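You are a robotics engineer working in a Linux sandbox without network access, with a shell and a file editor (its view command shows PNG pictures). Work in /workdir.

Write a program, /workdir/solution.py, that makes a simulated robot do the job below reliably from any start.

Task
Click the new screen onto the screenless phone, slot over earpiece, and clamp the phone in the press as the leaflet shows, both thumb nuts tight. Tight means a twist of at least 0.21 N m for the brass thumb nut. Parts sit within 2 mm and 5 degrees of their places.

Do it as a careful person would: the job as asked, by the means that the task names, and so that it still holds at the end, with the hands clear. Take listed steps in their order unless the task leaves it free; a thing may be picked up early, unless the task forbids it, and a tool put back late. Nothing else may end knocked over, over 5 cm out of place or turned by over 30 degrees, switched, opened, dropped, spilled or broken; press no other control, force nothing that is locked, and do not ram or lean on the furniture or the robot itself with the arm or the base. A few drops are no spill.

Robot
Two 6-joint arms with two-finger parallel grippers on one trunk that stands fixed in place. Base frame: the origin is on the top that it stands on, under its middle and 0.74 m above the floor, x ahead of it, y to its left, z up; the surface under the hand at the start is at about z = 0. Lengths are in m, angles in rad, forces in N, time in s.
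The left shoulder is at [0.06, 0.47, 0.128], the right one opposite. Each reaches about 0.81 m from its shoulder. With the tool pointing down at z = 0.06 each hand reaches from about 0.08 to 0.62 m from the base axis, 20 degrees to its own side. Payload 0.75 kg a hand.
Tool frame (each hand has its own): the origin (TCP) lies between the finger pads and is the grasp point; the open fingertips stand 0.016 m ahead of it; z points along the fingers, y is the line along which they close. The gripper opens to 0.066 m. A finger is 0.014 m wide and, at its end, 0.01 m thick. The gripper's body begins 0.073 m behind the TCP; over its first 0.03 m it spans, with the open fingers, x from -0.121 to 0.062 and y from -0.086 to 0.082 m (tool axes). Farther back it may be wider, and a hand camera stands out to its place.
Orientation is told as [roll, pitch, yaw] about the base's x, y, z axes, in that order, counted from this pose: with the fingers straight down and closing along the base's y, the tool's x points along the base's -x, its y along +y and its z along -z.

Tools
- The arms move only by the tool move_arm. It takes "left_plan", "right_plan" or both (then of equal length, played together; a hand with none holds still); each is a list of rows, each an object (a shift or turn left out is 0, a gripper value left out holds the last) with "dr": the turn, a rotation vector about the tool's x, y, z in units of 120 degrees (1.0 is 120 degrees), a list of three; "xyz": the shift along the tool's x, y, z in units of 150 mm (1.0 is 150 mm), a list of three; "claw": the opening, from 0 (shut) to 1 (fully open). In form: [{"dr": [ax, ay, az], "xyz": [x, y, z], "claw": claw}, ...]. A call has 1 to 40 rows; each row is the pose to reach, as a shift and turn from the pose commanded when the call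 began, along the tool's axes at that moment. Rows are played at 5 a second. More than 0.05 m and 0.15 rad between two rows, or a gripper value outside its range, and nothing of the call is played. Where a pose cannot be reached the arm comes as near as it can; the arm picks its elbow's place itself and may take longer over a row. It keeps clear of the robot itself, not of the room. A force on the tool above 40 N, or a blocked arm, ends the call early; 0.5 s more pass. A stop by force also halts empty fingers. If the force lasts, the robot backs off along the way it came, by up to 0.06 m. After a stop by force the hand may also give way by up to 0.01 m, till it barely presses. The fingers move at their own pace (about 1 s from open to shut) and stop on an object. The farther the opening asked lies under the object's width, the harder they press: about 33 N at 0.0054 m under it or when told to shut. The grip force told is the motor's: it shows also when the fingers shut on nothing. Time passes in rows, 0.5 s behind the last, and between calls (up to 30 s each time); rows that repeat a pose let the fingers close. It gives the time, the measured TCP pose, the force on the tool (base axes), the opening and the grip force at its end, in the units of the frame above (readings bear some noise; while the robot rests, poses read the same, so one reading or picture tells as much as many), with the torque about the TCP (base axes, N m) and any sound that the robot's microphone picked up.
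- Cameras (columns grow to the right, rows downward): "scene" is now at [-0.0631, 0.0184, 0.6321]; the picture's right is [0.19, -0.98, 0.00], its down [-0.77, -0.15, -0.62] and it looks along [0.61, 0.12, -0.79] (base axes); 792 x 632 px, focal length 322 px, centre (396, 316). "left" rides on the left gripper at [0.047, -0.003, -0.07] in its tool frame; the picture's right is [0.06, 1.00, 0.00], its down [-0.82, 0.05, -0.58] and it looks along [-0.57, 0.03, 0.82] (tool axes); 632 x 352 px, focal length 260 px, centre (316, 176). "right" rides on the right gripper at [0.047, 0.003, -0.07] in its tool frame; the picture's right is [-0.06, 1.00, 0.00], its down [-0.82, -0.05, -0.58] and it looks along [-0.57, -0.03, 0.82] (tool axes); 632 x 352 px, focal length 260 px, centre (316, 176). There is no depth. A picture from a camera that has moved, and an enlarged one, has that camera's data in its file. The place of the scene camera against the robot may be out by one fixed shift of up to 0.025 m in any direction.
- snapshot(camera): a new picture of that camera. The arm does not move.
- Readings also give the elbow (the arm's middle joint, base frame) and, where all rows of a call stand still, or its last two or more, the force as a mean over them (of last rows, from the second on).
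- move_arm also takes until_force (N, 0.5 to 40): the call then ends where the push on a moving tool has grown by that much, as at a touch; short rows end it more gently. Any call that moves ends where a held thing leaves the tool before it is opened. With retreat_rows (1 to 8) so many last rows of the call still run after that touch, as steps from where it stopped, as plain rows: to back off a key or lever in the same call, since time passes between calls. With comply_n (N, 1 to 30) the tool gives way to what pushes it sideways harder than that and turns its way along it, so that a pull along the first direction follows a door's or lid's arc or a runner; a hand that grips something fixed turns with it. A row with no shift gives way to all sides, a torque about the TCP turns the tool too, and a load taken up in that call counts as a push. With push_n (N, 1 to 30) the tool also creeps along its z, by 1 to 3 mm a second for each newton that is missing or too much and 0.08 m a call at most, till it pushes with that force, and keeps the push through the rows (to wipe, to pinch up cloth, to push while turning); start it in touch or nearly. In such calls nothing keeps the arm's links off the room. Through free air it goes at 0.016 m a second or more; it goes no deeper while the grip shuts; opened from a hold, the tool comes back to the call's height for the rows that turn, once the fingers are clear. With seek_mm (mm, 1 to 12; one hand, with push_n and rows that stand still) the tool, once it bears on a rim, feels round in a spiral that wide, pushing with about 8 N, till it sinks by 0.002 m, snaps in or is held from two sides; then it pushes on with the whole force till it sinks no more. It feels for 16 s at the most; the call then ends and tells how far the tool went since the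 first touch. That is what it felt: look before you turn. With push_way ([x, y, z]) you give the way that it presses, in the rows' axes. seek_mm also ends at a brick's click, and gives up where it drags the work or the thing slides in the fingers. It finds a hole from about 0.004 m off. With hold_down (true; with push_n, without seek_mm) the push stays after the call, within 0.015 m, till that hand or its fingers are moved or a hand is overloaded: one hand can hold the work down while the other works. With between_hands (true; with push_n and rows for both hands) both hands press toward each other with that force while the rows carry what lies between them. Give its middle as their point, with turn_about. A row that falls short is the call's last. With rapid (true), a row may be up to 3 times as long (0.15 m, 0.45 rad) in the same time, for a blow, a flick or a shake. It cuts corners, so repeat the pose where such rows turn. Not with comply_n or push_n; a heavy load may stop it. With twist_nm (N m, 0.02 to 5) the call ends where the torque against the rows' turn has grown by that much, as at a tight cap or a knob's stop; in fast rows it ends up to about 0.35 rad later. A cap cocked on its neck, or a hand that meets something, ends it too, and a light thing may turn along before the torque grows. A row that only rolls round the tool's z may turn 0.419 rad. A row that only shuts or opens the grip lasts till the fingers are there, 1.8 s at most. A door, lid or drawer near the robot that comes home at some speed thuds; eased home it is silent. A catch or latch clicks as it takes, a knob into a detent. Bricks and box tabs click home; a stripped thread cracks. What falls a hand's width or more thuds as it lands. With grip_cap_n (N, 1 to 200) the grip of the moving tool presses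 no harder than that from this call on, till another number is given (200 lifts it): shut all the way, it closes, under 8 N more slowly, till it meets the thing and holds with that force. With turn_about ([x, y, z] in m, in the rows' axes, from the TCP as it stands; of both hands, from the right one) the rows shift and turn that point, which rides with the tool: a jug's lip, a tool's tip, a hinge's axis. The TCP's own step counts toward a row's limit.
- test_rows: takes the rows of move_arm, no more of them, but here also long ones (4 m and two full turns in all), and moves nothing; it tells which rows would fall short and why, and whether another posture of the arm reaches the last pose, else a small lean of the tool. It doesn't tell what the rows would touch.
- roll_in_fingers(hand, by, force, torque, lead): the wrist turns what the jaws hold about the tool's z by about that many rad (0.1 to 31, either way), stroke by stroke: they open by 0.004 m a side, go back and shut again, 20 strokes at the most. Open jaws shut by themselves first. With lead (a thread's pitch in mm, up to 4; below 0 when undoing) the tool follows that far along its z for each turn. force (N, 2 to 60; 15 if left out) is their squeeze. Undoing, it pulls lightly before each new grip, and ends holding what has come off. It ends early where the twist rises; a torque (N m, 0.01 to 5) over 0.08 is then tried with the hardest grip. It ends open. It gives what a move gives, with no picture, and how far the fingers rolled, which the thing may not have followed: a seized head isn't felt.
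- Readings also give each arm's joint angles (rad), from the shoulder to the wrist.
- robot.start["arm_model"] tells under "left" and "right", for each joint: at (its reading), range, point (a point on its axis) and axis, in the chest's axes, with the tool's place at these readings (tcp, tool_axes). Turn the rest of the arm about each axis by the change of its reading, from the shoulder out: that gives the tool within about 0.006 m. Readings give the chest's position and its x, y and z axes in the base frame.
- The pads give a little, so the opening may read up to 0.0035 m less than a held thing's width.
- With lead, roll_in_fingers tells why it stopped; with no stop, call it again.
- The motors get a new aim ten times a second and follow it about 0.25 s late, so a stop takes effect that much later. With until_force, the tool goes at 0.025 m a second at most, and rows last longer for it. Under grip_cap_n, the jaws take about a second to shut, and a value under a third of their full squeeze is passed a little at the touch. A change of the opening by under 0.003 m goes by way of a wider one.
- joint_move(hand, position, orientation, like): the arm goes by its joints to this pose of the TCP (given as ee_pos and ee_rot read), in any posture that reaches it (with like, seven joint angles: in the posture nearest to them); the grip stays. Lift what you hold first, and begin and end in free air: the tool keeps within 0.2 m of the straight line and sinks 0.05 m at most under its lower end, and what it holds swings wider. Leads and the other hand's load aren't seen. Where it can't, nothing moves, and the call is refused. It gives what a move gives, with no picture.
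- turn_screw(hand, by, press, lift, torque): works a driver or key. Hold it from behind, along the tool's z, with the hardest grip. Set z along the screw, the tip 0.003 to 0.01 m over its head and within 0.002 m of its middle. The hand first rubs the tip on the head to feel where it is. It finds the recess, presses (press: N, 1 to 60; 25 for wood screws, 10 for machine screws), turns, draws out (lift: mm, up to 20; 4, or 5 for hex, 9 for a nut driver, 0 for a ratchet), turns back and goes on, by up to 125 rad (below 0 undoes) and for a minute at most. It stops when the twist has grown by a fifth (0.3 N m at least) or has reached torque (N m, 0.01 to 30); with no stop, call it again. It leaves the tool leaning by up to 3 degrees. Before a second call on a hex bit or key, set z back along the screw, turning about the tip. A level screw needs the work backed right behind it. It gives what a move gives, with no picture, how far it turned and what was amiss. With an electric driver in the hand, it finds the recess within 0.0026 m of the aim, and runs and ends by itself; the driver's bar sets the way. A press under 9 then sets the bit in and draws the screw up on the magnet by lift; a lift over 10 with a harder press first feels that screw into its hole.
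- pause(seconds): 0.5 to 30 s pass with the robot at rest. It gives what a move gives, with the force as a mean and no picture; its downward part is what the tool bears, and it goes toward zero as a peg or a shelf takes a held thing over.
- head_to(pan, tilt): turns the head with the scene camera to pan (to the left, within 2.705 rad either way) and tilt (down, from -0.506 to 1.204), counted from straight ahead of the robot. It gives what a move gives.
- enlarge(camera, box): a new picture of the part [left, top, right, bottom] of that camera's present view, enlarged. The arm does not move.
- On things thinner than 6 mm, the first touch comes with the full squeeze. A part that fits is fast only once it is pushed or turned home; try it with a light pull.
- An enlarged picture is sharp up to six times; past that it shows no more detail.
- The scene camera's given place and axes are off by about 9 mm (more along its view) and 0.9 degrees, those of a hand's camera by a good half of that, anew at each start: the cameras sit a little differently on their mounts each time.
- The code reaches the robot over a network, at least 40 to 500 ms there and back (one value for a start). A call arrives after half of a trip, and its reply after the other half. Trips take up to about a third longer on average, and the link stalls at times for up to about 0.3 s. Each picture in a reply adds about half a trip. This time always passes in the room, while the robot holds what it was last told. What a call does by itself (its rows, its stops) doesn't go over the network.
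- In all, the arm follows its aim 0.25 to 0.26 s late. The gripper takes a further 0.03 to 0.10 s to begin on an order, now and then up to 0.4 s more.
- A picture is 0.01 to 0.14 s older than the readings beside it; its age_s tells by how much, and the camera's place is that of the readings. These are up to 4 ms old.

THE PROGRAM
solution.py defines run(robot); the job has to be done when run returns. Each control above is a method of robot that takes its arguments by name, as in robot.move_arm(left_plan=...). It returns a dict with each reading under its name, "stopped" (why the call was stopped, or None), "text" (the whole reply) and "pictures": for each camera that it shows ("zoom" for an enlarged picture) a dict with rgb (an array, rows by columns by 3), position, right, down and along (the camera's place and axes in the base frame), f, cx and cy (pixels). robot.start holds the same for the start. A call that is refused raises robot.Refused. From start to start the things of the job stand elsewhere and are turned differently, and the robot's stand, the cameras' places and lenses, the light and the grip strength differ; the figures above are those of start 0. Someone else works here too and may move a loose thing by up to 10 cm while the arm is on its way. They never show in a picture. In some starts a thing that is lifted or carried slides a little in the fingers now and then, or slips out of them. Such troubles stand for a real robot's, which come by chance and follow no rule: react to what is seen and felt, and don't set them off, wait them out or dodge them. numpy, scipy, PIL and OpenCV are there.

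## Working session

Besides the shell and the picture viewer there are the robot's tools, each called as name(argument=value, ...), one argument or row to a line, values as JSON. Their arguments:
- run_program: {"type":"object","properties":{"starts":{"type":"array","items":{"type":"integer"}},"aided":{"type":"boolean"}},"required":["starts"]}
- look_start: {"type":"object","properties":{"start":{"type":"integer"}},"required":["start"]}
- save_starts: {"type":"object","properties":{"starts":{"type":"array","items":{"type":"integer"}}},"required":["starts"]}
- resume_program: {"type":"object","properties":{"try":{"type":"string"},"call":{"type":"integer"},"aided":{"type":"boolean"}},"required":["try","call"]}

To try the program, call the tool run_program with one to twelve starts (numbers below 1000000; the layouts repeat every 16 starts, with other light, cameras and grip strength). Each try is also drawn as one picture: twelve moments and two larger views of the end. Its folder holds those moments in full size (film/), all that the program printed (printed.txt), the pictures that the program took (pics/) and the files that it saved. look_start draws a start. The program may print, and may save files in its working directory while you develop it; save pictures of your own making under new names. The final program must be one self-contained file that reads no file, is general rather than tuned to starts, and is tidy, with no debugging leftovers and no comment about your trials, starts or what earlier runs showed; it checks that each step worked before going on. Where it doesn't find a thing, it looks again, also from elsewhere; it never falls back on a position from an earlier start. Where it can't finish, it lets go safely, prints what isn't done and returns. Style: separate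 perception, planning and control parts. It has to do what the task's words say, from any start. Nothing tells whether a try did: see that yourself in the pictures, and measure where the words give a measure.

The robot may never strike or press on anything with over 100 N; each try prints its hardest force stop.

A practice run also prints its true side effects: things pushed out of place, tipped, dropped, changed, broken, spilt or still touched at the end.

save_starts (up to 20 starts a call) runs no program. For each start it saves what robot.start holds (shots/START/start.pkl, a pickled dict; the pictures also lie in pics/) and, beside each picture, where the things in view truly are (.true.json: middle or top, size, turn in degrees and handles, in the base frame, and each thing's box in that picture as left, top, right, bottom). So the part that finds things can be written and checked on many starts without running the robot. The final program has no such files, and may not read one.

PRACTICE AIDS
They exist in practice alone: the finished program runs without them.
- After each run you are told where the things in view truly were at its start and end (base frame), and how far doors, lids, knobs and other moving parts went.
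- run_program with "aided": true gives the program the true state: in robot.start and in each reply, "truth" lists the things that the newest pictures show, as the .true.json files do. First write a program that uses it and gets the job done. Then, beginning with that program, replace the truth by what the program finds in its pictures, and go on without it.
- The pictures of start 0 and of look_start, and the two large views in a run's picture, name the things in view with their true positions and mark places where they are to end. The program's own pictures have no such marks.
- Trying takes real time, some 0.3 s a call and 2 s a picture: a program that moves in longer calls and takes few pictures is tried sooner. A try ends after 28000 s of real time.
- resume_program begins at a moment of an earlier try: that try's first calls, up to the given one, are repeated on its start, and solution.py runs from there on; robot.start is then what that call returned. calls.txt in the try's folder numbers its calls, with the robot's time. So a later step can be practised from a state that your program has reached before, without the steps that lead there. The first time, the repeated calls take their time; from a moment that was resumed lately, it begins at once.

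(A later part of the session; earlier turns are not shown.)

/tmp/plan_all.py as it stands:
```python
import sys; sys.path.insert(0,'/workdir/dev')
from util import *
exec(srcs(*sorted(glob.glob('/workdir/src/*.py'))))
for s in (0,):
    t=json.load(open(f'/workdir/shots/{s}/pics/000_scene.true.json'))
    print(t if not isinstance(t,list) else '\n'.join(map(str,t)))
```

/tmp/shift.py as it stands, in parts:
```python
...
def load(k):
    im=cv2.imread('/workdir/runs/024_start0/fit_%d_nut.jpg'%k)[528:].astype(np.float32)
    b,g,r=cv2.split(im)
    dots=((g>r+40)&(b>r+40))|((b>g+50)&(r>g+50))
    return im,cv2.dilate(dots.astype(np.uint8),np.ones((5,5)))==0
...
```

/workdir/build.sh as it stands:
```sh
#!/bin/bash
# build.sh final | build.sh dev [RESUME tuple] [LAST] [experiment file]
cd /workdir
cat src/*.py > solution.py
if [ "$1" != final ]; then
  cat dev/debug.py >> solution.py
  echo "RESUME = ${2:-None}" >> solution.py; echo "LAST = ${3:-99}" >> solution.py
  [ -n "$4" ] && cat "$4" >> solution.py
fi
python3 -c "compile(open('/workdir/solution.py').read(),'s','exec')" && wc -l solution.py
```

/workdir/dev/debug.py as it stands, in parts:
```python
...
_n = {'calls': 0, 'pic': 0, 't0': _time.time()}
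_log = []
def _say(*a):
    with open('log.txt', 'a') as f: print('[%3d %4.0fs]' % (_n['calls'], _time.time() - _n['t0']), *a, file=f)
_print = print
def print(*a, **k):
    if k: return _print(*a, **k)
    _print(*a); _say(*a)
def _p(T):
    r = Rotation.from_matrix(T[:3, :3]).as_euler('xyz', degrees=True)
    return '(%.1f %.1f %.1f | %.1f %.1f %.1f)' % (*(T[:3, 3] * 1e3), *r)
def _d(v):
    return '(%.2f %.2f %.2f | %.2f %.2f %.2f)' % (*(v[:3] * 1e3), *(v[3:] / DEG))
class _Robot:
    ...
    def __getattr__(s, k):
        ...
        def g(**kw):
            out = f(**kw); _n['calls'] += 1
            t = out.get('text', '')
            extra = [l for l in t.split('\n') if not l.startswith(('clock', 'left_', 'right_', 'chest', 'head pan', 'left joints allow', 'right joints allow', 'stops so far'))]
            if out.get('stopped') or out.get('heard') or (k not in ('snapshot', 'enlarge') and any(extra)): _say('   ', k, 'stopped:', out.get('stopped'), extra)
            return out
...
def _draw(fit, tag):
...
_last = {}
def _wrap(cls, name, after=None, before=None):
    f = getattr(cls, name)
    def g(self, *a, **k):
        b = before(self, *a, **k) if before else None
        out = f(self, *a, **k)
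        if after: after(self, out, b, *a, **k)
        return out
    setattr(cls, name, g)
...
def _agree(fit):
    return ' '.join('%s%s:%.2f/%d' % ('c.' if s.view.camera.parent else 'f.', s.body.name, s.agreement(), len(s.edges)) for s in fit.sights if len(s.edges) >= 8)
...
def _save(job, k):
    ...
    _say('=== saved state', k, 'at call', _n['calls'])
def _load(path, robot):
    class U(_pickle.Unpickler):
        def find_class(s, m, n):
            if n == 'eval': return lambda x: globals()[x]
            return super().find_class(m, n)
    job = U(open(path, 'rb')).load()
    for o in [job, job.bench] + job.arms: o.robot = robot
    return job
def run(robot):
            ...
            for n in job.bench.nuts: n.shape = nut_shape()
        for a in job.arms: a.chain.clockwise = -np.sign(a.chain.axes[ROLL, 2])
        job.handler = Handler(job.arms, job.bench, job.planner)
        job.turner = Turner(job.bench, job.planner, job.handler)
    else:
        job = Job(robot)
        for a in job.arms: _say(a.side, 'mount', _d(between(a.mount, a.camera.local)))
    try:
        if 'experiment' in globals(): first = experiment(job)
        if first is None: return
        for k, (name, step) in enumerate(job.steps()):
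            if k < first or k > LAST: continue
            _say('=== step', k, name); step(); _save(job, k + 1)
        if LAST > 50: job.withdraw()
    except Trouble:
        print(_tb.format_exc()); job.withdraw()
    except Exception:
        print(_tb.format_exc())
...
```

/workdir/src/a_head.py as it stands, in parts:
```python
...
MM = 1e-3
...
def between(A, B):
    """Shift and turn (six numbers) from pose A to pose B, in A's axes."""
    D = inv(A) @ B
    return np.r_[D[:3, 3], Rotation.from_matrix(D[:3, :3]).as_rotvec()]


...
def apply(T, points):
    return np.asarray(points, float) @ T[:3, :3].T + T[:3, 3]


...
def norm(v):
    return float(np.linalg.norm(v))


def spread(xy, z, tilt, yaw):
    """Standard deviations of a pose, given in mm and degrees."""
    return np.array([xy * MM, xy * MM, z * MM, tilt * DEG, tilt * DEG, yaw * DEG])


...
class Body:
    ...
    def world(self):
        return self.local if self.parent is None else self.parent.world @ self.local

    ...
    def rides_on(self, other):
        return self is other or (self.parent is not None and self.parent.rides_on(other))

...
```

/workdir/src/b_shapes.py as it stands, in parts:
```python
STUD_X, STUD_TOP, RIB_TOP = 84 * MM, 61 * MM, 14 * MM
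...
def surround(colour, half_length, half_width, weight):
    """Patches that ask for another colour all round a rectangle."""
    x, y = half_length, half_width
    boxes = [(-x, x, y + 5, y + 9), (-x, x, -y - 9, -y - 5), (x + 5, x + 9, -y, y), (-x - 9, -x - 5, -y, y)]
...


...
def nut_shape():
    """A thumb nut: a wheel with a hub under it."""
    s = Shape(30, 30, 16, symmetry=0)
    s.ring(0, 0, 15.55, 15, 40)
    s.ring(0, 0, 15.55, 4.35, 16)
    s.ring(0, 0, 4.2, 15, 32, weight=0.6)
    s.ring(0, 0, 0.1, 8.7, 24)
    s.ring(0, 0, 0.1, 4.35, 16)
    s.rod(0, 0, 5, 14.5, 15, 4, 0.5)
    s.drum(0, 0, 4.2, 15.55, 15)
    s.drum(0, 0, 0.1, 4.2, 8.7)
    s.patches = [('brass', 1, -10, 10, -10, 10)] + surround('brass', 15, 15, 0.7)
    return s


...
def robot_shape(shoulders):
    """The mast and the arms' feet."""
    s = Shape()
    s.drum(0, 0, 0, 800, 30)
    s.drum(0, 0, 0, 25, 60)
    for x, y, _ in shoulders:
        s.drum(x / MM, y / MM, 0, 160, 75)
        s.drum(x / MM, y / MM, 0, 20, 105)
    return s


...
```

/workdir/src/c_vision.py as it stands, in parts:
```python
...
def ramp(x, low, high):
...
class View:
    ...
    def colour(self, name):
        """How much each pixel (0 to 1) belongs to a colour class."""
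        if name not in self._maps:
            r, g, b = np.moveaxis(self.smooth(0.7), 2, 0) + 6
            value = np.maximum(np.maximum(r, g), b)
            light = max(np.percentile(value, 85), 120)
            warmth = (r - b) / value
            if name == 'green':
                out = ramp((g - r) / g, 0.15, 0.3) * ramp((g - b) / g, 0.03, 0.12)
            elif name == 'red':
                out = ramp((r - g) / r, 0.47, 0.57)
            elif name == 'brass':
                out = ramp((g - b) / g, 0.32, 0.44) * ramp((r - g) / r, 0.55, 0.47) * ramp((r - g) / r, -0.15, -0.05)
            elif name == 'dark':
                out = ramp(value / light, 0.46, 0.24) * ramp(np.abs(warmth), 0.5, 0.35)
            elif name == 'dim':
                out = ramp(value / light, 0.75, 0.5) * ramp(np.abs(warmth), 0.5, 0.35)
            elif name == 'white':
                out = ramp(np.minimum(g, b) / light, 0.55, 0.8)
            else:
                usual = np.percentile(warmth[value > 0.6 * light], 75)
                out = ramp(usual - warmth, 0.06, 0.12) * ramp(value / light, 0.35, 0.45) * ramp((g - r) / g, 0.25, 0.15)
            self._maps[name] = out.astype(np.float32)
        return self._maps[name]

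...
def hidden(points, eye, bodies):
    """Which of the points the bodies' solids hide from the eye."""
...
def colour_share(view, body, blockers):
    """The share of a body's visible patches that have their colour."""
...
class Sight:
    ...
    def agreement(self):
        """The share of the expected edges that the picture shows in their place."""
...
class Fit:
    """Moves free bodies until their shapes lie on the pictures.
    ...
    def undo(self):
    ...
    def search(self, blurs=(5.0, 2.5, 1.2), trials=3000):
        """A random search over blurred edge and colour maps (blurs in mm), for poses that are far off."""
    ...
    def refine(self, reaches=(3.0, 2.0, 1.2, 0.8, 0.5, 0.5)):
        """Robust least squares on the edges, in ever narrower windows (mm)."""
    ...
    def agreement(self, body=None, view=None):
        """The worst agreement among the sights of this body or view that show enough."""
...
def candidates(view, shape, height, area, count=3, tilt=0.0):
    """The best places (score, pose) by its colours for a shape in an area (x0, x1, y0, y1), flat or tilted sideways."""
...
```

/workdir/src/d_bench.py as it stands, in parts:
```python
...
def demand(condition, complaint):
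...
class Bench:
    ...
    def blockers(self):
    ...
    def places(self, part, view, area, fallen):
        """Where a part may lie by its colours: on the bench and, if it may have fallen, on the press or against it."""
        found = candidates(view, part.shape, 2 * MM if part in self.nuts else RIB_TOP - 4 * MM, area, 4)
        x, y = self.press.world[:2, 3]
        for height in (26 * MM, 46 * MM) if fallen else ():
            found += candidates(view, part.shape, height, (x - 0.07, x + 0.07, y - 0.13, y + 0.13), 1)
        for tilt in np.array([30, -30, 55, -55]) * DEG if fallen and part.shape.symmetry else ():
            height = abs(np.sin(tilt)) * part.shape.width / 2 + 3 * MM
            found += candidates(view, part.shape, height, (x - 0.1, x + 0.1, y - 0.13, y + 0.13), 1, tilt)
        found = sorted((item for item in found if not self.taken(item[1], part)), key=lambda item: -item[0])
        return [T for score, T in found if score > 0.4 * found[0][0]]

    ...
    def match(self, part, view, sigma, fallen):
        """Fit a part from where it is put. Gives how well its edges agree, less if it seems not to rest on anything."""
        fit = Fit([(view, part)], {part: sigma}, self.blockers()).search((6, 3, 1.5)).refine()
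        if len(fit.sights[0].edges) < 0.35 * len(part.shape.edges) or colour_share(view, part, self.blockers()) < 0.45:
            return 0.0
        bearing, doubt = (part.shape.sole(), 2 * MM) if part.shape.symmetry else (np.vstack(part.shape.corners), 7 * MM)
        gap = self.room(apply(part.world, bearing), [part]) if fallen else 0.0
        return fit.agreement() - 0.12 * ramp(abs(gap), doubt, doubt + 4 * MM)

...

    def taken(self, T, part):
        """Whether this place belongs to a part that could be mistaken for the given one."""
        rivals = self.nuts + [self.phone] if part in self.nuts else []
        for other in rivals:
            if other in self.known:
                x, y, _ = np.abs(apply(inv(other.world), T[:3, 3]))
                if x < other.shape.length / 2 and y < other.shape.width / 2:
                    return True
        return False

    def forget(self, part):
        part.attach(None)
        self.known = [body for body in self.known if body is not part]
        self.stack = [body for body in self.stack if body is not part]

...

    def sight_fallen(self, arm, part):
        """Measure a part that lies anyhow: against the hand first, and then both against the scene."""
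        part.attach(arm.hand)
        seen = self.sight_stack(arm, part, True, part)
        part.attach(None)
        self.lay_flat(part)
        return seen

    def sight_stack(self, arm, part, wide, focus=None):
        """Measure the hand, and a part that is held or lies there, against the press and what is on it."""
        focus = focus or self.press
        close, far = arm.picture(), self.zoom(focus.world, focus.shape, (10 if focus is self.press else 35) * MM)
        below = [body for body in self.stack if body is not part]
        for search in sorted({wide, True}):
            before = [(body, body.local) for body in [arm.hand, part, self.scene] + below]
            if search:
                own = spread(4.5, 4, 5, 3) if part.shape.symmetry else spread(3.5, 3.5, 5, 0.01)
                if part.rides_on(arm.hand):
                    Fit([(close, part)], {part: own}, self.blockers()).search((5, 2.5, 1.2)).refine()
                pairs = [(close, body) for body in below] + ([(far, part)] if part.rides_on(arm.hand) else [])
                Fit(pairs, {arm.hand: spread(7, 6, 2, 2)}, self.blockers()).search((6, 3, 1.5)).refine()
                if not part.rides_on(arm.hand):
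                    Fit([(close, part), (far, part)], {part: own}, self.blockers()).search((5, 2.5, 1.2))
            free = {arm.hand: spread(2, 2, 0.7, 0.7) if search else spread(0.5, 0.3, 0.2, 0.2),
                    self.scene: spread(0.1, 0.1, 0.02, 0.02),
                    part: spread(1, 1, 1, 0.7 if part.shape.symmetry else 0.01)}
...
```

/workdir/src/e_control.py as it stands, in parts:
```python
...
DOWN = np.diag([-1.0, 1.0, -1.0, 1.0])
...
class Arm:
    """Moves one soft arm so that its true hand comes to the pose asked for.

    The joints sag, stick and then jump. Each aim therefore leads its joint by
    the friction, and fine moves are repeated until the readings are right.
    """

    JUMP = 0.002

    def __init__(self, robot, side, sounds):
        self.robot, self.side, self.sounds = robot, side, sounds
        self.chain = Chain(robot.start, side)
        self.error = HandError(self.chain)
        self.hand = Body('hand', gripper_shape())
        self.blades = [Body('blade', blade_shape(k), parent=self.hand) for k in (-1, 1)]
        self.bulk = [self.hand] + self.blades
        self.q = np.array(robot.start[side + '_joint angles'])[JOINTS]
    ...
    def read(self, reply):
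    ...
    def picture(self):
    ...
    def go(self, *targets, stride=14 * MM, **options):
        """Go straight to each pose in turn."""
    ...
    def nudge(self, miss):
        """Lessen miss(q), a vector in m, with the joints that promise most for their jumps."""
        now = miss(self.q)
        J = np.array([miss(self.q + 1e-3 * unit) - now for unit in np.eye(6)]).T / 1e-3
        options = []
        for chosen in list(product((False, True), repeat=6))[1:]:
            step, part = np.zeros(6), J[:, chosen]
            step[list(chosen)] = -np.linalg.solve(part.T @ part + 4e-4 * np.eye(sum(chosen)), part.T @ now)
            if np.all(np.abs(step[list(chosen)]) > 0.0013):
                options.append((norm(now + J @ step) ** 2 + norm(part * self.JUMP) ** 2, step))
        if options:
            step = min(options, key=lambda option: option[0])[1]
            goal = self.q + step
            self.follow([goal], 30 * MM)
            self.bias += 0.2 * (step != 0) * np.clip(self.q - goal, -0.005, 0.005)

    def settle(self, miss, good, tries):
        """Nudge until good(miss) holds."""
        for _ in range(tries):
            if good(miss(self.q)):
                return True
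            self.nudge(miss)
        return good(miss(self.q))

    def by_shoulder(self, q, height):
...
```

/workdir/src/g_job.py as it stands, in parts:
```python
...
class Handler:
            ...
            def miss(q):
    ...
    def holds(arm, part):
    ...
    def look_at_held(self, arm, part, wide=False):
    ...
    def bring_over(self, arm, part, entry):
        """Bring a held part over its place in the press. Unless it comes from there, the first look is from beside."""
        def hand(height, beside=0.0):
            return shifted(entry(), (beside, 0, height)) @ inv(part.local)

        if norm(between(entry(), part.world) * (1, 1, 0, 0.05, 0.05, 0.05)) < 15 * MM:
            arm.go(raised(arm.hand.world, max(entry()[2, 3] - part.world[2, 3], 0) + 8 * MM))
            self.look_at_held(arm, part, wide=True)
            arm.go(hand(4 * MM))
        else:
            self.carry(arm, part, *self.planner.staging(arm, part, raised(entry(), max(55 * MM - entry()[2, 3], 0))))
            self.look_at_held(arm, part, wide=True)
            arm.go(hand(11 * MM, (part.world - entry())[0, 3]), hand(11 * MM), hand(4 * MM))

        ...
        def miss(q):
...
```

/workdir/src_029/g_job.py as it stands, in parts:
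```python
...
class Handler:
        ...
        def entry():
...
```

```bash
cd /workdir; rm -rf src_036; cp -r src src_036; python3 - <<'E'
import re
def sub(path, a, b, n=1):
    s=open(path).read(); assert s.count(a)>=1, (path,a); assert n==0 or s.count(a)==n, (path,a,s.count(a)); open(path,'w').write(s.replace(a,b))
sub('src/c_vision.py', """                out = ramp(value / light, 0.46, 0.24) * ramp(np.abs(warmth), 0.5, 0.35)
""", """                out = ramp(value / light, 0.53, 0.21) * ramp(np.abs(warmth), 0.5, 0.35)
""")
sub('src/c_vision.py', """            elif name == 'dark':
""", """            elif name == 'brass or glare':
                out = np.maximum(self.colour('brass'), ramp(g, 240, 250) * ramp(g - r, -16, -9))
            elif name == 'dark':
""")
sub('src/b_shapes.py', """    s.patches = [('brass', 1, -10, 10, -10, 10)] + surround('brass', 15, 15, 0.7)
""", """    s.patches = [('brass or glare', 1, -10, 10, -10, 10)] + surround('brass or glare', 15, 15, 0.7)
""")
sub('src/d_bench.py', "colour_share(view, part, self.blockers()) < 0.45:", "colour_share(view, part, self.blockers()) < 0.25:")
sub('src/d_bench.py', """        found = candidates(view, part.shape, 2 * MM if part in self.nuts else RIB_TOP - 4 * MM, area, 4)
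""", """        found = candidates(view, part.shape, 2 * MM if part in self.nuts else RIB_TOP - 4 * MM, area, 10)
        found = [item for item in found if not self.taken(view, item[1], part)][:4]
""")
sub('src/d_bench.py', "if not self.taken(item[1], part)), key", "if not self.taken(view, item[1], part)), key")
s=open('src/d_bench.py').read()
i=s.index("    def taken(self"); j=s.index("    def forget(self")
s=s[:i]+'''    def taken(self, view, T, part):
        """Whether what a view shows at this place is the robot, or a part that could be mistaken for the given one."""
        rivals = self.nuts + [body for body in (self.phone, self.screen) if body not in self.stack] if part in self.nuts else []
        eye, top = view.camera.world[:3, 3], apply(T, (0, 0, part.shape.top))
        behind = eye + (top - eye) * eye[2] / (eye - top)[2]
        return hidden(behind[None], eye, self.fixtures[:1] + [body for body in rivals if body in self.known])[0]

'''+s[j:]
s=s.replace('''    def sight_fallen(self''','''    def sight_held(self, arm, part):
        """Measure how a part lies in the fingers. Tells whether it is there."""
        fit = Fit([(arm.picture(), part)], {part: self.slack(part)}, self.blockers()).search((5, 2.5, 1.2)).refine()
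        if fit.agreement() < 0.55:
            fit.undo()
        return fit.agreement() >= 0.55

    @staticmethod
    def slack(part):
        return spread(4.5, 4, 5, 3) if part.shape.symmetry else spread(3.5, 3.5, 5, 0.01)

    def sight_fallen(self''')
s=s.replace("""                own = spread(4.5, 4, 5, 3) if part.shape.symmetry else spread(3.5, 3.5, 5, 0.01)
""","""                own = self.slack(part)
""")
open('src/d_bench.py','w').write(s)
sub('src/g_job.py', '''        """Bring a held part over its place in the press. Unless it comes from there, the first look is from beside."""
''', '''        """Bring a held part over its place in the press. The grip is checked before the part passes the studs."""
''')
sub('src/g_job.py', '''            self.look_at_held(arm, part, wide=True)
            arm.go(hand(4 * MM))
        else:
''', '''        else:
''')
sub('src/g_job.py', '''            self.look_at_held(arm, part, wide=True)
            arm.go(hand(11 * MM, (part.world - entry())[0, 3]), hand(11 * MM), hand(4 * MM))
''', '''            demand(self.holds(arm, part) and self.bench.sight_held(arm, part), 'the %s slipped' % part.name)
            arm.go(hand(14 * MM, (part.world - entry())[0, 3]), hand(14 * MM))
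        self.look_at_held(arm, part, wide=True)
        arm.go(hand(4 * MM))
''')
sub('src/e_control.py', """            self.bias += 0.2 * (step != 0) * np.clip(self.q - goal, -0.005, 0.005)
""", """            self.bias = np.clip(self.bias + 0.2 * (step != 0) * np.clip(self.q - goal, -0.005, 0.005), -self.BIAS, self.BIAS)
""")
sub('src/e_control.py', """    JUMP = 0.002
""", """    JUMP, BIAS = 0.002, np.array([3, 6, 6, 5, 5, 4]) * 1e-3
    PUSHING = 14.0
""")
sub('src/e_control.py', """        \"\"\"Nudge until good(miss) holds.\"\"\"
        for _ in range(tries):
            if good(miss(self.q)):
                return True
            self.nudge(miss)
        return good(miss(self.q))
""", """        \"\"\"Nudge until good(miss) holds, but do not keep pushing on something.\"\"\"
        for _ in range(tries):
            if good(miss(self.q)) or norm(self.reply[self.side + '_force']) > self.PUSHING:
                return
            self.nudge(miss)
""")
E
grep -n "settle(" src/*.py | grep -v "^src/e_control" | cut -c1-150; python3 - <<'E'
import pickle,numpy as np,glob,collections
D=collections.defaultdict(list)
for f in glob.glob('/workdir/runs/0[23][0-9]*/log.pkl'):
    if int(f.split('/')[-2][:3])<29 or '036_start9' in f or '031_start6' in f: continue
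    L=pickle.load(open(f,'rb'))
    for l in L: D[l[2]].append(np.linalg.norm(l[6]))
for k,v in D.items(): print(k,len(v),np.percentile(v,[50,90,99,100]).round(1))
E
grep -h " nudge \| go \| travel " runs/029_start[12]/log.txt runs/031_start4/log.txt runs/035_start12/log.txt runs/029_start[12]/printed.txt 2>/dev/null | python3 -c "
import sys,re,numpy as np,collections
D=collections.defaultdict(list)
for l in sys.stdin:
    m=re.search(r'F \[(.*?)\]',l); k=l.split(']')[1].split()[1]
    if m: D[k].append(np.linalg.norm(eval('['+m.group(1)+']')))
for k,v in D.items(): print(k,len(v),np.percentile(v,[50,90,99,100]).round(1))
"
```

```text
src/g_job.py:74:            arm.settle(miss, lambda m: np.abs(m).max() < sideways, tries)
src/g_job.py:150:            arm.settle(miss, within(1.0 if lap else 1.3), 6)
src/g_job.py:183:                arm.settle(miss, lambda m: np.abs(m).max() < 0.6 * MM, 3)
src/g_job.py:238:        arm.settle(lambda q: (arm.true_pose(q) - T)[:2, 3], lambda m: norm(m) < 3 * MM, 2)
src/g_job.py:360:        arm.settle(miss, lambda m: np.abs(m).max() < tolerance, 4)
follow 833 [ 1.9  4.4  8.4 23.6]
grip 264 [1.7 3.4 6.  8.1]
_dropping_play 435 [ 1.8  5.  18.1 26. ]
roll_to 469 [1.5 3.1 5.  6.2]
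experiment 2 [9.3 9.6 9.7 9.7]Traceback (most recent call last):
  File "<string>", line 5, in <module>
    m=re.search(r'F \[(.*?)\]',l); k=l.split(']')[1].split()[1]
                                     ~~~~~~~~~~~~^^^
IndexError: list index out of range
```

```bash
cd /workdir; sed -i 's/PUSHING = 14.0/PUSHING = 18.0/' src/e_control.py; sed -i 's/s.drum(x \/ MM, y \/ MM, 0, 160, 75)/s.drum(x \/ MM, y \/ MM, 0, 180, 92)/' src/b_shapes.py; cat dev/plan_all.py; time python3 dev/plan_all.py 0 1 2 3 4 5 6 7 8 9 10 11 12 13 14 15 2>&1 | cut -c1-260
```

```text
import sys; sys.path.insert(0,'/workdir/dev')
from util import *
import time
exec(srcs(*sorted(glob.glob('/workdir/src/*.py'))))
PRESS={}
class R: pass
class FakeArm:
    def __init__(s,start,side): s.side=side; s.chain=Chain(start,side); s.bulk=[]
names={'green phone mould':'mould','screenless pink phone':'phone','black press pad':'pad','red pressure plate':'plate','new white screen':'screen'}
for s in map(int,sys.argv[1:]):
    start=pickle.load(open(f'/workdir/shots/{s}/start.pkl','rb'))
    r=R(); r.start=start
    arms=[FakeArm(start,x) for x in ('left','right')]
    b=Bench(r,arms)
    best=(0,None)
    for _,T in candidates(b.overview,b.press.shape,0,b.PRESS_AREA,4):
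        b.press.local=T
        f=Fit([(b.overview,b.press)],{b.press:spread(12,1,0.8,4)},[]).search((6,3,1.5)).refine()
        best=max(best,(f.agreement(),b.press.local),key=lambda x:x[0])
    P=flat(*best[1][:2,3],0,np.pi/2); b.press.local=P; b.known=[b.press]
    k=0
    for t in json.load(open(f'/workdir/shots/{s}/pics/000_scene.true.json'))['things']:
        if t['name'] in names: p=getattr(b,names[t['name']])
        elif 'nut' in t['name']: p=b.nuts[k]; k+=1
        else: continue
        p.local=flat(t['centre'][0],t['centre'][1],t['centre'][2]-t['size'][2]/2,t['yaw']*DEG); b.known.append(p)
    for part, mat in ((b.screen, mat_shape(22, -8, (0, -86), 50)), (b.pad, mat_shape(0, 0, (-82, 0, 82), 77))):
        if part in b.known: b.fixtures.append(Body('mat', mat, level_over(part, 0)))
    pl=Planner(b,arms); out=[]; t0=time.time()
    for p,z in ((b.mould,14),(b.phone,22),(b.screen,28),(b.pad,30),(b.plate,38),(b.nuts[0],0),(b.nuts[1],0)):
        if p not in b.known: out.append(p.name+' unseen'); continue
        if p.name=='nut':
            res=[pl.best(p,alike(p,P@pose((j*STUD_X,0,0.056)))) for j in (1,-1)]
        else: res=[pl.best(p,alike(p,flat(*P[:2,3],z*MM,-np.pi/2)))]
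        def d(m):
            if m is None: return 'NONE'
            return '%s%.1f/l%d/a%d/d%.1f'%(m.arm.side[0],m.cost,round(np.degrees(np.arccos(min(1,-m.grasp[2,2])))),round(apply(m.grasp,FINGER_TIP)[0]*1e3),-apply(m.grasp,TIP_CORNERS)[:,2].min()*1e3)
        out.append(p.name+' '+','.join(map(d,res)))
        if p.name!='nut': b.known.remove(p)
    print(s,'press %.3f %.3f (%.2f)'%(*P[:2,3],best[0]),' | '.join(out),'%.0fs'%(time.time()-t0),flush=True)
0 press 0.327 0.053 (0.89) mould l0.6/l0/a0/d3.0 | phone r1.9/l20/a0/d4.5 | screen r2.0/l20/a0/d6.5 | pad l0.6/l0/a0/d3.5 | plate l0.6/l0/a0/d2.5 | nut l0.0/l0/a-4/d-2.0,r0.0/l0/a-4/d-2.0 | nut r4.2/l30/a-3/d-2.0,r1.2/l0/a-4/d-2.0 2s
1 press 0.322 0.016 (0.73) mould l0.9/l0/a0/d-0.0 | phone r1.2/l10/a0/d4.5 | screen r1.3/l10/a0/d6.5 | pad l0.4/l0/a0/d3.5 | plate l0.5/l0/a0/d2.5 | nut r2.4/l25/a-4/d-2.0,r0.0/l0/a-4/d-2.0 | nut r2.9/l25/a-4/d-2.0,r0.4/l0/a-4/d-2.0 2s
2 press 0.274 -0.074 (0.85) mould r1.2/l0/a0/d-1.3 | phone r0.6/l0/a0/d4.5 | screen r0.6/l0/a0/d6.5 | pad l2.2/l20/a0/d3.5 | plate l2.2/l20/a0/d2.5 | nut r0.0/l0/a-4/d-2.0,r0.0/l0/a-4/d-2.0 | nut r0.4/l0/a-4/d-2.0,r0.4/l0/a-4/d-2.0 1s
3 press 0.342 0.175 (0.84) mould l1.0/l0/a0/d-0.0 | phone l3.3/l25/a-15/d4.5 | screen l5.5/l30/a-15/d6.5 | pad l0.7/l0/a0/d3.5 | plate l2.5/l0/a0/d2.5 | nut l0.1/l0/a-4/d-2.0,l0.1/l0/a-4/d-2.0 | nut NONE,r2.3/l25/a-4/d-2.0 2s
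4 press 0.311 0.165 (0.91) mould l1.3/l0/a0/d-0.0 | phone l3.7/l30/a-15/d4.5 | screen l3.4/l25/a-15/d6.5 | pad l0.6/l0/a0/d3.5 | plate l1.0/l0/a0/d2.5 | nut l0.1/l0/a-4/d-2.0,l0.1/l0/a-4/d-2.0 | nut l2.5/l10/a-4/d-2.0,l2.5/l10/a-4/d-2.0 1s
5 press 0.312 -0.067 (0.91) mould l2.7/l20/a0/d-0.5 | phone r0.5/l0/a0/d4.5 | screen r0.5/l0/a0/d6.5 | pad l2.2/l20/a0/d3.5 | plate l2.2/l20/a0/d2.5 | nut l0.4/l5/a-4/d-2.0,r0.1/l0/a-4/d-2.0 | nut l2.8/l20/a-4/d-2.0,r2.9/l30/a-3/d-2.0 1s
6 press 0.326 -0.007 (0.67) mould l2.0/l10/a0/d3.0 | phone r0.6/l5/a0/d4.5 | screen r0.7/l5/a0/d6.5 | pad l1.3/l5/a0/d3.5 | plate l2.1/l5/a0/d2.5 | nut r4.0/l30/a-3/d-2.0,r4.0/l30/a-3/d-2.0 | nut l1.8/l15/a-4/d-2.0,l2.4/l25/a-4/d-2.0 1s
7 press 0.347 0.024 (0.68) mould l0.7/l0/a0/d3.0 | phone r1.7/l15/a0/d4.5 | screen r1.7/l15/a0/d6.5 | pad l0.8/l5/a0/d3.5 | plate l0.8/l5/a0/d2.5 | nut l0.5/l5/a-4/d-2.0,r0.0/l0/a-4/d-2.0 | nut l2.3/l25/a-4/d-2.0,r2.1/l20/a-4/d-2.0 2s
8 press 0.288 0.034 (0.83) mould l0.9/l0/a0/d-0.0 | phone r1.0/l10/a0/d4.5 | screen r1.1/l10/a0/d6.5 | pad l0.4/l0/a0/d3.5 | plate l0.5/l0/a0/d2.5 | nut l1.2/l15/a-4/d-2.0,r1.1/l10/a-4/d-2.0 | nut l0.9/l5/a-4/d-2.0,l1.4/l10/a-4/d-2.0 1s
9 press 0.314 -0.026 (0.88) mould l1.5/l10/a0/d3.0 | phone r0.3/l0/a0/d4.5 | screen r0.4/l0/a0/d6.5 | pad l1.3/l10/a0/d3.5 | plate l2.5/l10/a0/d2.5 | nut r2.3/l15/a-4/d-2.0,r1.2/l15/a-4/d-2.0 | nut r1.3/l15/a-4/d-2.0,r0.1/l0/a-4/d-2.0 12s
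10 press 0.304 0.080 (0.73) mould l1.2/l0/a-12/d3.0 | phone r2.2/l20/a0/d4.5 | screen r2.3/l25/a0/d6.5 | pad l0.6/l0/a0/d3.5 | plate l1.1/l0/a0/d2.5 | nut l0.3/l0/a-4/d-2.0,l0.5/l5/a-4/d-2.0 | nut NONE,r0.5/l0/a-4/d-2.0 1s
11 press 0.316 -0.030 (0.84) mould r1.1/l0/a0/d0.7 | phone r0.3/l0/a0/d4.5 | screen r0.4/l0/a0/d6.5 | pad l1.4/l10/a0/d3.5 | plate l1.5/l10/a0/d2.5 | nut l1.5/l10/a-4/d-2.0,l2.6/l30/a-3/d-2.0 | nut r4.1/l15/a-4/d-2.0,r3.3/l0/a-4/d-2.0 1s
12 press 0.270 0.020 (0.75) mould NONE | phone r0.9/l5/a0/d4.5 | screen r0.9/l5/a0/d6.5 | pad l0.5/l0/a0/d3.5 | plate l0.5/l0/a0/d2.5 | nut r2.1/l20/a-4/d-2.0,r0.3/l0/a-4/d-2.0 | nut r2.1/l20/a-4/d-2.0,r0.0/l0/a-4/d-2.0 2s
13 press 0.288 0.008 (0.87) mould l0.5/l0/a0/d3.0 | phone r0.7/l0/a0/d4.5 | screen r0.8/l0/a0/d6.5 | pad l0.5/l0/a0/d3.5 | plate l0.5/l0/a0/d2.5 | nut l0.4/l5/a-4/d-2.0,l1.7/l20/a-4/d-2.0 | nut l1.5/l15/a-4/d-2.0,r1.0/l10/a-4/d-2.0 2s
14 press 0.332 -0.051 (0.72) mould l2.7/l15/a-12/d3.0 | phone r0.4/l0/a0/d4.5 | screen r0.5/l0/a0/d6.5 | pad l2.0/l20/a0/d3.5 | plate l2.8/l20/a0/d2.5 | nut r1.2/l15/a-4/d-2.0,r0.0/l0/a-4/d-2.0 | nut r1.7/l15/a-4/d-2.5,r0.9/l0/a-4/d-5.4 2s
15 press 0.322 0.074 (0.89) mould l0.6/l0/a0/d3.0 | phone r2.5/l20/a0/d4.5 | screen r2.3/l25/a0/d6.5 | pad l0.5/l0/a0/d3.5 | plate l0.7/l0/a0/d2.5 | nut l0.5/l0/a-4/d-2.0,l0.8/l5/a-4/d-2.0 | nut NONE,r0.1/l0/a-4/d-2.0 1s
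real	1m43.065s
user	1m50.886s
sys	0m3.793s
```

```bash
cd /workdir; sed 's#/workdir/src/#/workdir/src_036/#' dev/plan_all.py > /tmp/pa.py; python3 /tmp/pa.py 12 9 | cut -c1-260; grep -m3 "mould" runs/035_start12/log.txt; python3 - <<'E'
import json
for s in range(16):
    th=json.load(open('/workdir/shots/%d/pics/000_scene.true.json'%s))['things']
    print(s,[(t['name'].split()[-1],t['centre'],t['yaw'],t['tilt']) for t in th if 'mould' in t['name'] or t['tilt']])
E
```

```text
12 press 0.270 0.020 (0.75) mould NONE | phone r0.9/l5/a0/d4.5 | screen r0.9/l5/a0/d6.5 | pad l0.5/l0/a0/d3.5 | plate l0.5/l0/a0/d2.5 | nut r2.1/l20/a-4/d-2.0,r0.3/l0/a-4/d-2.0 | nut r2.1/l20/a-4/d-2.0,r0.0/l0/a-4/d-2.0 3s
9 press 0.314 -0.026 (0.88) mould l1.5/l10/a0/d3.0 | phone r0.3/l0/a0/d4.5 | screen r0.4/l0/a0/d6.5 | pad l1.3/l10/a0/d3.5 | plate l2.5/l10/a0/d2.5 | nut r2.3/l15/a-4/d-2.0,r0.2/l0/a-4/d-2.0 | nut r1.3/l15/a-4/d-2.0,r0.1/l0/a-4/d-2.0 6s
[  5   20s] find mould True (177.5 295.5 9.0 | -9.8 -2.2 60.9) f.mould:1.00/227
[ 11   55s]    mould (177.6 295.5 10.9 | -9.4 -2.2 60.8)
[ 13   69s] === step 1 put the mould on the studs
0 [('mould', [0.169, 0.252, 0.014], -137.0, 5)]
1 [('mould', [0.186, 0.068, 0.006], 131.0, 0)]
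2 [('mould', [0.211, -0.03, 0.018], -68.0, 11)]
3 [('mould', [0.075, 0.223, 0.006], -112.0, 0)]
4 [('mould', [0.128, 0.184, 0.006], -170.0, 0)]
5 [('mould', [0.105, 0.168, 0.006], -68.0, 0)]
6 [('mould', [0.283, 0.144, 0.014], -180.0, 15)]
7 [('mould', [0.155, 0.086, 0.009], 81.0, 1)]
8 [('mould', [0.155, 0.051, 0.006], 80.0, 0)]
9 [('mould', [0.208, 0.275, 0.014], 35.0, 5)]
10 [('mould', [0.255, 0.185, 0.016], 4.0, 18)]
11 [('mould', [0.345, -0.065, 0.02], 139.0, 0)]
12 [('mould', [0.182, 0.28, 0.014], 62.0, 10)]
13 [('mould', [0.084, 0.23, 0.015], -150.0, 6)]
14 [('mould', [0.203, 0.222, 0.015], -138.0, 5), ('nut', [0.344, -0.18, 0.008], 59.0, 3)]
15 [('mould', [0.186, 0.314, 0.015], -145.0, 5)]
```

```bash
cd /workdir; python3 - <<'E'
s=open('dev/debug.py').read()
s=s.replace("""            t = out.get('text', '')
""","""            t = out.get('text', '')
            if k in ('snapshot', 'enlarge'): _pics.append(out); del _pics[:-2]
""")
s=s.replace("_log = []\n","_log = []\n_pics = []\n",1)
s=s.replace("""def _load(path, robot):""","""def _keep_before(s, arm, part, wide=False, *a):
    if wide and part.rides_on(arm.hand) and not a and part.name == 'nut':
        _save(_last['job'], 1000 + _n['calls']); return 1000 + _n['calls']
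def _keep_after(s, out, b, arm, part, *a):
    if b: _pickle.dump(([{'pictures': p['pictures']} for p in _pics], arm.side, arm.hand.world, part.world), open('pics_%d.pkl' % b, 'wb'))
_wrap(Bench, 'sight_stack', _keep_after, _keep_before)
_wrap(Bench, 'sight_held', lambda s, o, b, arm, part: (_draw(_last['fit'], 'held'), _say('held', part.name, o, _agree(_last['fit']), 'moved', _d(between(b[1], part.local)), 'in hand', _p(DOWN @ part.local))), _sight_before)
def _load(path, robot):""")
s=s.replace("""    try:
        if 'experiment' in globals()""","""    _last['job'] = job
    try:
        if 'experiment' in globals()""")
open('dev/debug.py','w').write(s)
E
./build.sh dev None 99
```

```text
2402 solution.py
```

run_program(
  starts=[11,13,14,15],
)

```text
start 11: the program ran to its end; ended at 825 s after 408 calls; force stops 0; side effects: none; picture: runs/038_start11/film.png
truly, at the start (base frame, m): green phone mould middle [0.345, -0.065, 0.02], turned 139.0 degrees; screenless pink phone middle [0.216, -0.298, 0.018], turned -97.0 degrees; black press pad middle [0.291, 0.269, 0.018], turned -82.0 degrees; red pressure plate middle [0.373, 0.28, 0.019], turned -82.0 degrees; new white screen middle [0.301, -0.309, 0.015], turned -97.0 degrees; brass thumb nut middle [0.442, 0.062, 0.008], turned -99.0 degrees; brass thumb nut middle [0.517, -0.26, 0.008], turned -77.0 degrees; grey screen mat middle [0.29, -0.33, 0.007], turned -97.0 degrees; grey press mat middle [0.289, 0.269, 0.007], turned -82.0 degrees; screen press leaflet middle [0.618, 0.032, 0.133], turned -103.0 degrees
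truly, at the end (base frame, m): green phone mould middle [0.319, -0.039, 0.02], turned 90.0 degrees; screenless pink phone middle [0.319, -0.039, 0.025], turned -90.0 degrees; black press pad middle [0.32, -0.04, 0.033], turned -90.0 degrees; red pressure plate middle [0.32, -0.039, 0.042], turned -90.0 degrees; new white screen middle [0.319, -0.039, 0.028], turned -90.0 degrees; brass thumb nut middle [0.32, 0.044, 0.055], turned 173.0 degrees; brass thumb nut middle [0.32, -0.124, 0.055], turned 118.0 degrees; grey screen mat middle [0.29, -0.33, 0.007], turned -97.0 degrees; grey press mat middle [0.289, 0.269, 0.007], turned -82.0 degrees
Trying again: the right arm was stopped in row 9 (right hand): the held thing left the tool.
Trying again: the left arm was stopped in row 9 (left hand): the held thing left the tool.
SOUNDS ['snap'] calls 408 real 1226

start 13: the program ran to its end; ended at 1305 s after 525 calls; force stops 0; side effects: none; picture: runs/038_start13/film.png
truly, at the start (base frame, m): green phone mould middle [0.084, 0.23, 0.015], turned -150.0 degrees; screenless pink phone middle [0.149, -0.255, 0.018], turned -76.0 degrees; black press pad middle [0.262, 0.291, 0.018], turned -105.0 degrees; red pressure plate middle [0.342, 0.27, 0.019], turned -105.0 degrees; new white screen middle [0.232, -0.234, 0.015], turned -76.0 degrees; brass thumb nut middle [0.396, 0.048, 0.008], turned -173.0 degrees; brass thumb nut middle [0.363, -0.009, 0.008], turned 33.0 degrees; grey press mat middle [0.26, 0.292, 0.007], turned -105.0 degrees; grey screen mat middle [0.23, -0.257, 0.007], turned -76.0 degrees; screen press leaflet middle [0.573, -0.028, 0.133], turned -88.0 degrees
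truly, at the end (base frame, m): green phone mould middle [0.269, 0.009, 0.02], turned -90.0 degrees; screenless pink phone middle [0.269, 0.009, 0.025], turned -90.0 degrees; black press pad middle [0.27, 0.01, 0.033], turned -90.0 degrees; red pressure plate middle [0.27, 0.01, 0.042], turned -90.0 degrees; new white screen middle [0.269, 0.009, 0.029], turned -90.0 degrees; brass thumb nut middle [0.27, 0.094, 0.055], turned 151.0 degrees; brass thumb nut middle [0.27, -0.074, 0.055], turned -38.0 degrees; grey press mat middle [0.26, 0.292, 0.007], turned -105.0 degrees; grey screen mat middle [0.23, -0.257, 0.007], turned -76.0 degrees
Trying again: the phone does not go in.
Trying again: the nut is not where it was.
SOUNDS ['snap', 'pop', 'snap', 'pop', 'snap', 'pop', 'snap'] calls 525 real 1892

start 14: the program ran to its end; ended at 734 s after 405 calls; force stops 0; side effects: none; picture: runs/038_start14/film.png
truly, at the start (base frame, m): green phone mould middle [0.203, 0.222, 0.015], turned -138.0 degrees; screenless pink phone middle [0.206, -0.33, 0.018], turned -95.0 degrees; black press pad middle [0.36, 0.271, 0.018], turned -78.0 degrees; red pressure plate middle [0.441, 0.288, 0.019], turned -78.0 degrees; new white screen middle [0.291, -0.337, 0.015], turned -95.0 degrees; brass thumb nut middle [0.227, -0.125, 0.008], turned -148.0 degrees; brass thumb nut middle [0.344, -0.18, 0.008], turned 59.0 degrees; grey press mat middle [0.358, 0.27, 0.007], turned -78.0 degrees; grey screen mat middle [0.281, -0.359, 0.007], turned -95.0 degrees; screen press leaflet middle [0.644, -0.054, 0.133], turned -88.0 degrees
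truly, at the end (base frame, m): green phone mould middle [0.32, -0.04, 0.02], turned -90.0 degrees; screenless pink phone middle [0.32, -0.041, 0.025], turned -90.0 degrees; black press pad middle [0.32, -0.041, 0.033], turned -90.0 degrees; red pressure plate middle [0.32, -0.04, 0.042], turned -90.0 degrees; new white screen middle [0.32, -0.041, 0.029], turned -90.0 degrees; brass thumb nut middle [0.32, -0.124, 0.055], turned 141.0 degrees; brass thumb nut middle [0.32, 0.044, 0.055], turned -117.0 degrees; grey screen mat middle [0.281, -0.359, 0.007], turned -95.0 degrees; grey press mat middle [0.358, 0.27, 0.007], turned -78.0 degrees
Trying again: the right arm was stopped in row 9 (right hand): the held thing left the tool.
SOUNDS ['snap', 'pop', 'snap', 'pop', 'snap', 'pop', 'snap'] calls 405 real 1180

start 15: the program ran to its end; ended at 748 s after 353 calls; force stops 0; side effects: none; picture: runs/038_start15/film.png
truly, at the start (base frame, m): green phone mould middle [0.186, 0.314, 0.015], turned -145.0 degrees; screenless pink phone middle [0.169, -0.194, 0.018], turned -107.0 degrees; black press pad middle [0.335, 0.364, 0.018], turned -84.0 degrees; red pressure plate middle [0.416, 0.372, 0.019], turned -84.0 degrees; new white screen middle [0.251, -0.219, 0.015], turned -107.0 degrees; brass thumb nut middle [0.422, 0.161, 0.008], turned 38.0 degrees; brass thumb nut middle [0.15, -0.293, 0.012], turned 35.0 degrees; grey press mat middle [0.333, 0.364, 0.007], turned -84.0 degrees; screen press leaflet middle [0.587, -0.042, 0.133], turned -98.0 degrees; grey screen mat middle [0.237, -0.237, 0.007], turned -107.0 degrees
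truly, at the end (base frame, m): green phone mould middle [0.32, 0.059, 0.02], turned -90.0 degrees; screenless pink phone middle [0.32, 0.059, 0.025], turned -90.0 degrees; black press pad middle [0.32, 0.06, 0.033], turned -90.0 degrees; red pressure plate middle [0.32, 0.059, 0.042], turned -90.0 degrees; new white screen middle [0.32, 0.059, 0.028], turned -90.0 degrees; brass thumb nut middle [0.32, 0.144, 0.055], turned -15.0 degrees; brass thumb nut middle [0.32, -0.024, 0.055], turned 15.0 degrees; grey press mat middle [0.333, 0.364, 0.007], turned -84.0 degrees; grey screen mat middle [0.237, -0.237, 0.007], turned -107.0 degrees
Trying again: the nut is not where it was.
Trying again: the nut is not where it was.
SOUNDS ['snap', 'pop', 'snap'] calls 353 real 1176
```

```bash
cd /workdir; ls; ls runs | tail -12; cat dev/brief.sh; cat dev/seg.sh; wc -l src/*.py
```

```text
build.sh
dev
pics
runs
shots
solution.py
src
src_029
src_031
src_035
src_036
start0
032_start6
033_start6
034_start12
034_start7
035_start12
035_start7
036_start10
036_start9
038_start11
038_start13
038_start14
038_start15
#!/bin/bash
# brief.sh run_folder : the main events of a try
grep -E "=== step|Trying|While|Stopped|Trouble|heard|stopped: [a-z]|TURN|SOUNDS| False |plan |Error|FORCED|INSTALLED|INSPECTED|find " runs/$1/log.txt | cut -c1-${2:-170}
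#!/bin/bash
# seg.sh run from to [width]
awk -F'[][]' -v lo=$2 -v hi=$3 '{split($2,a," "); if (a[1]>=lo && a[1]<=hi) print}' runs/$1/log.txt | cut -c1-${4:-200}
   224 src/a_head.py
   168 src/b_shapes.py
   374 src/c_vision.py
   316 src/d_bench.py
   347 src/e_control.py
   255 src/f_plan.py
   564 src/g_job.py
  2248 total
```

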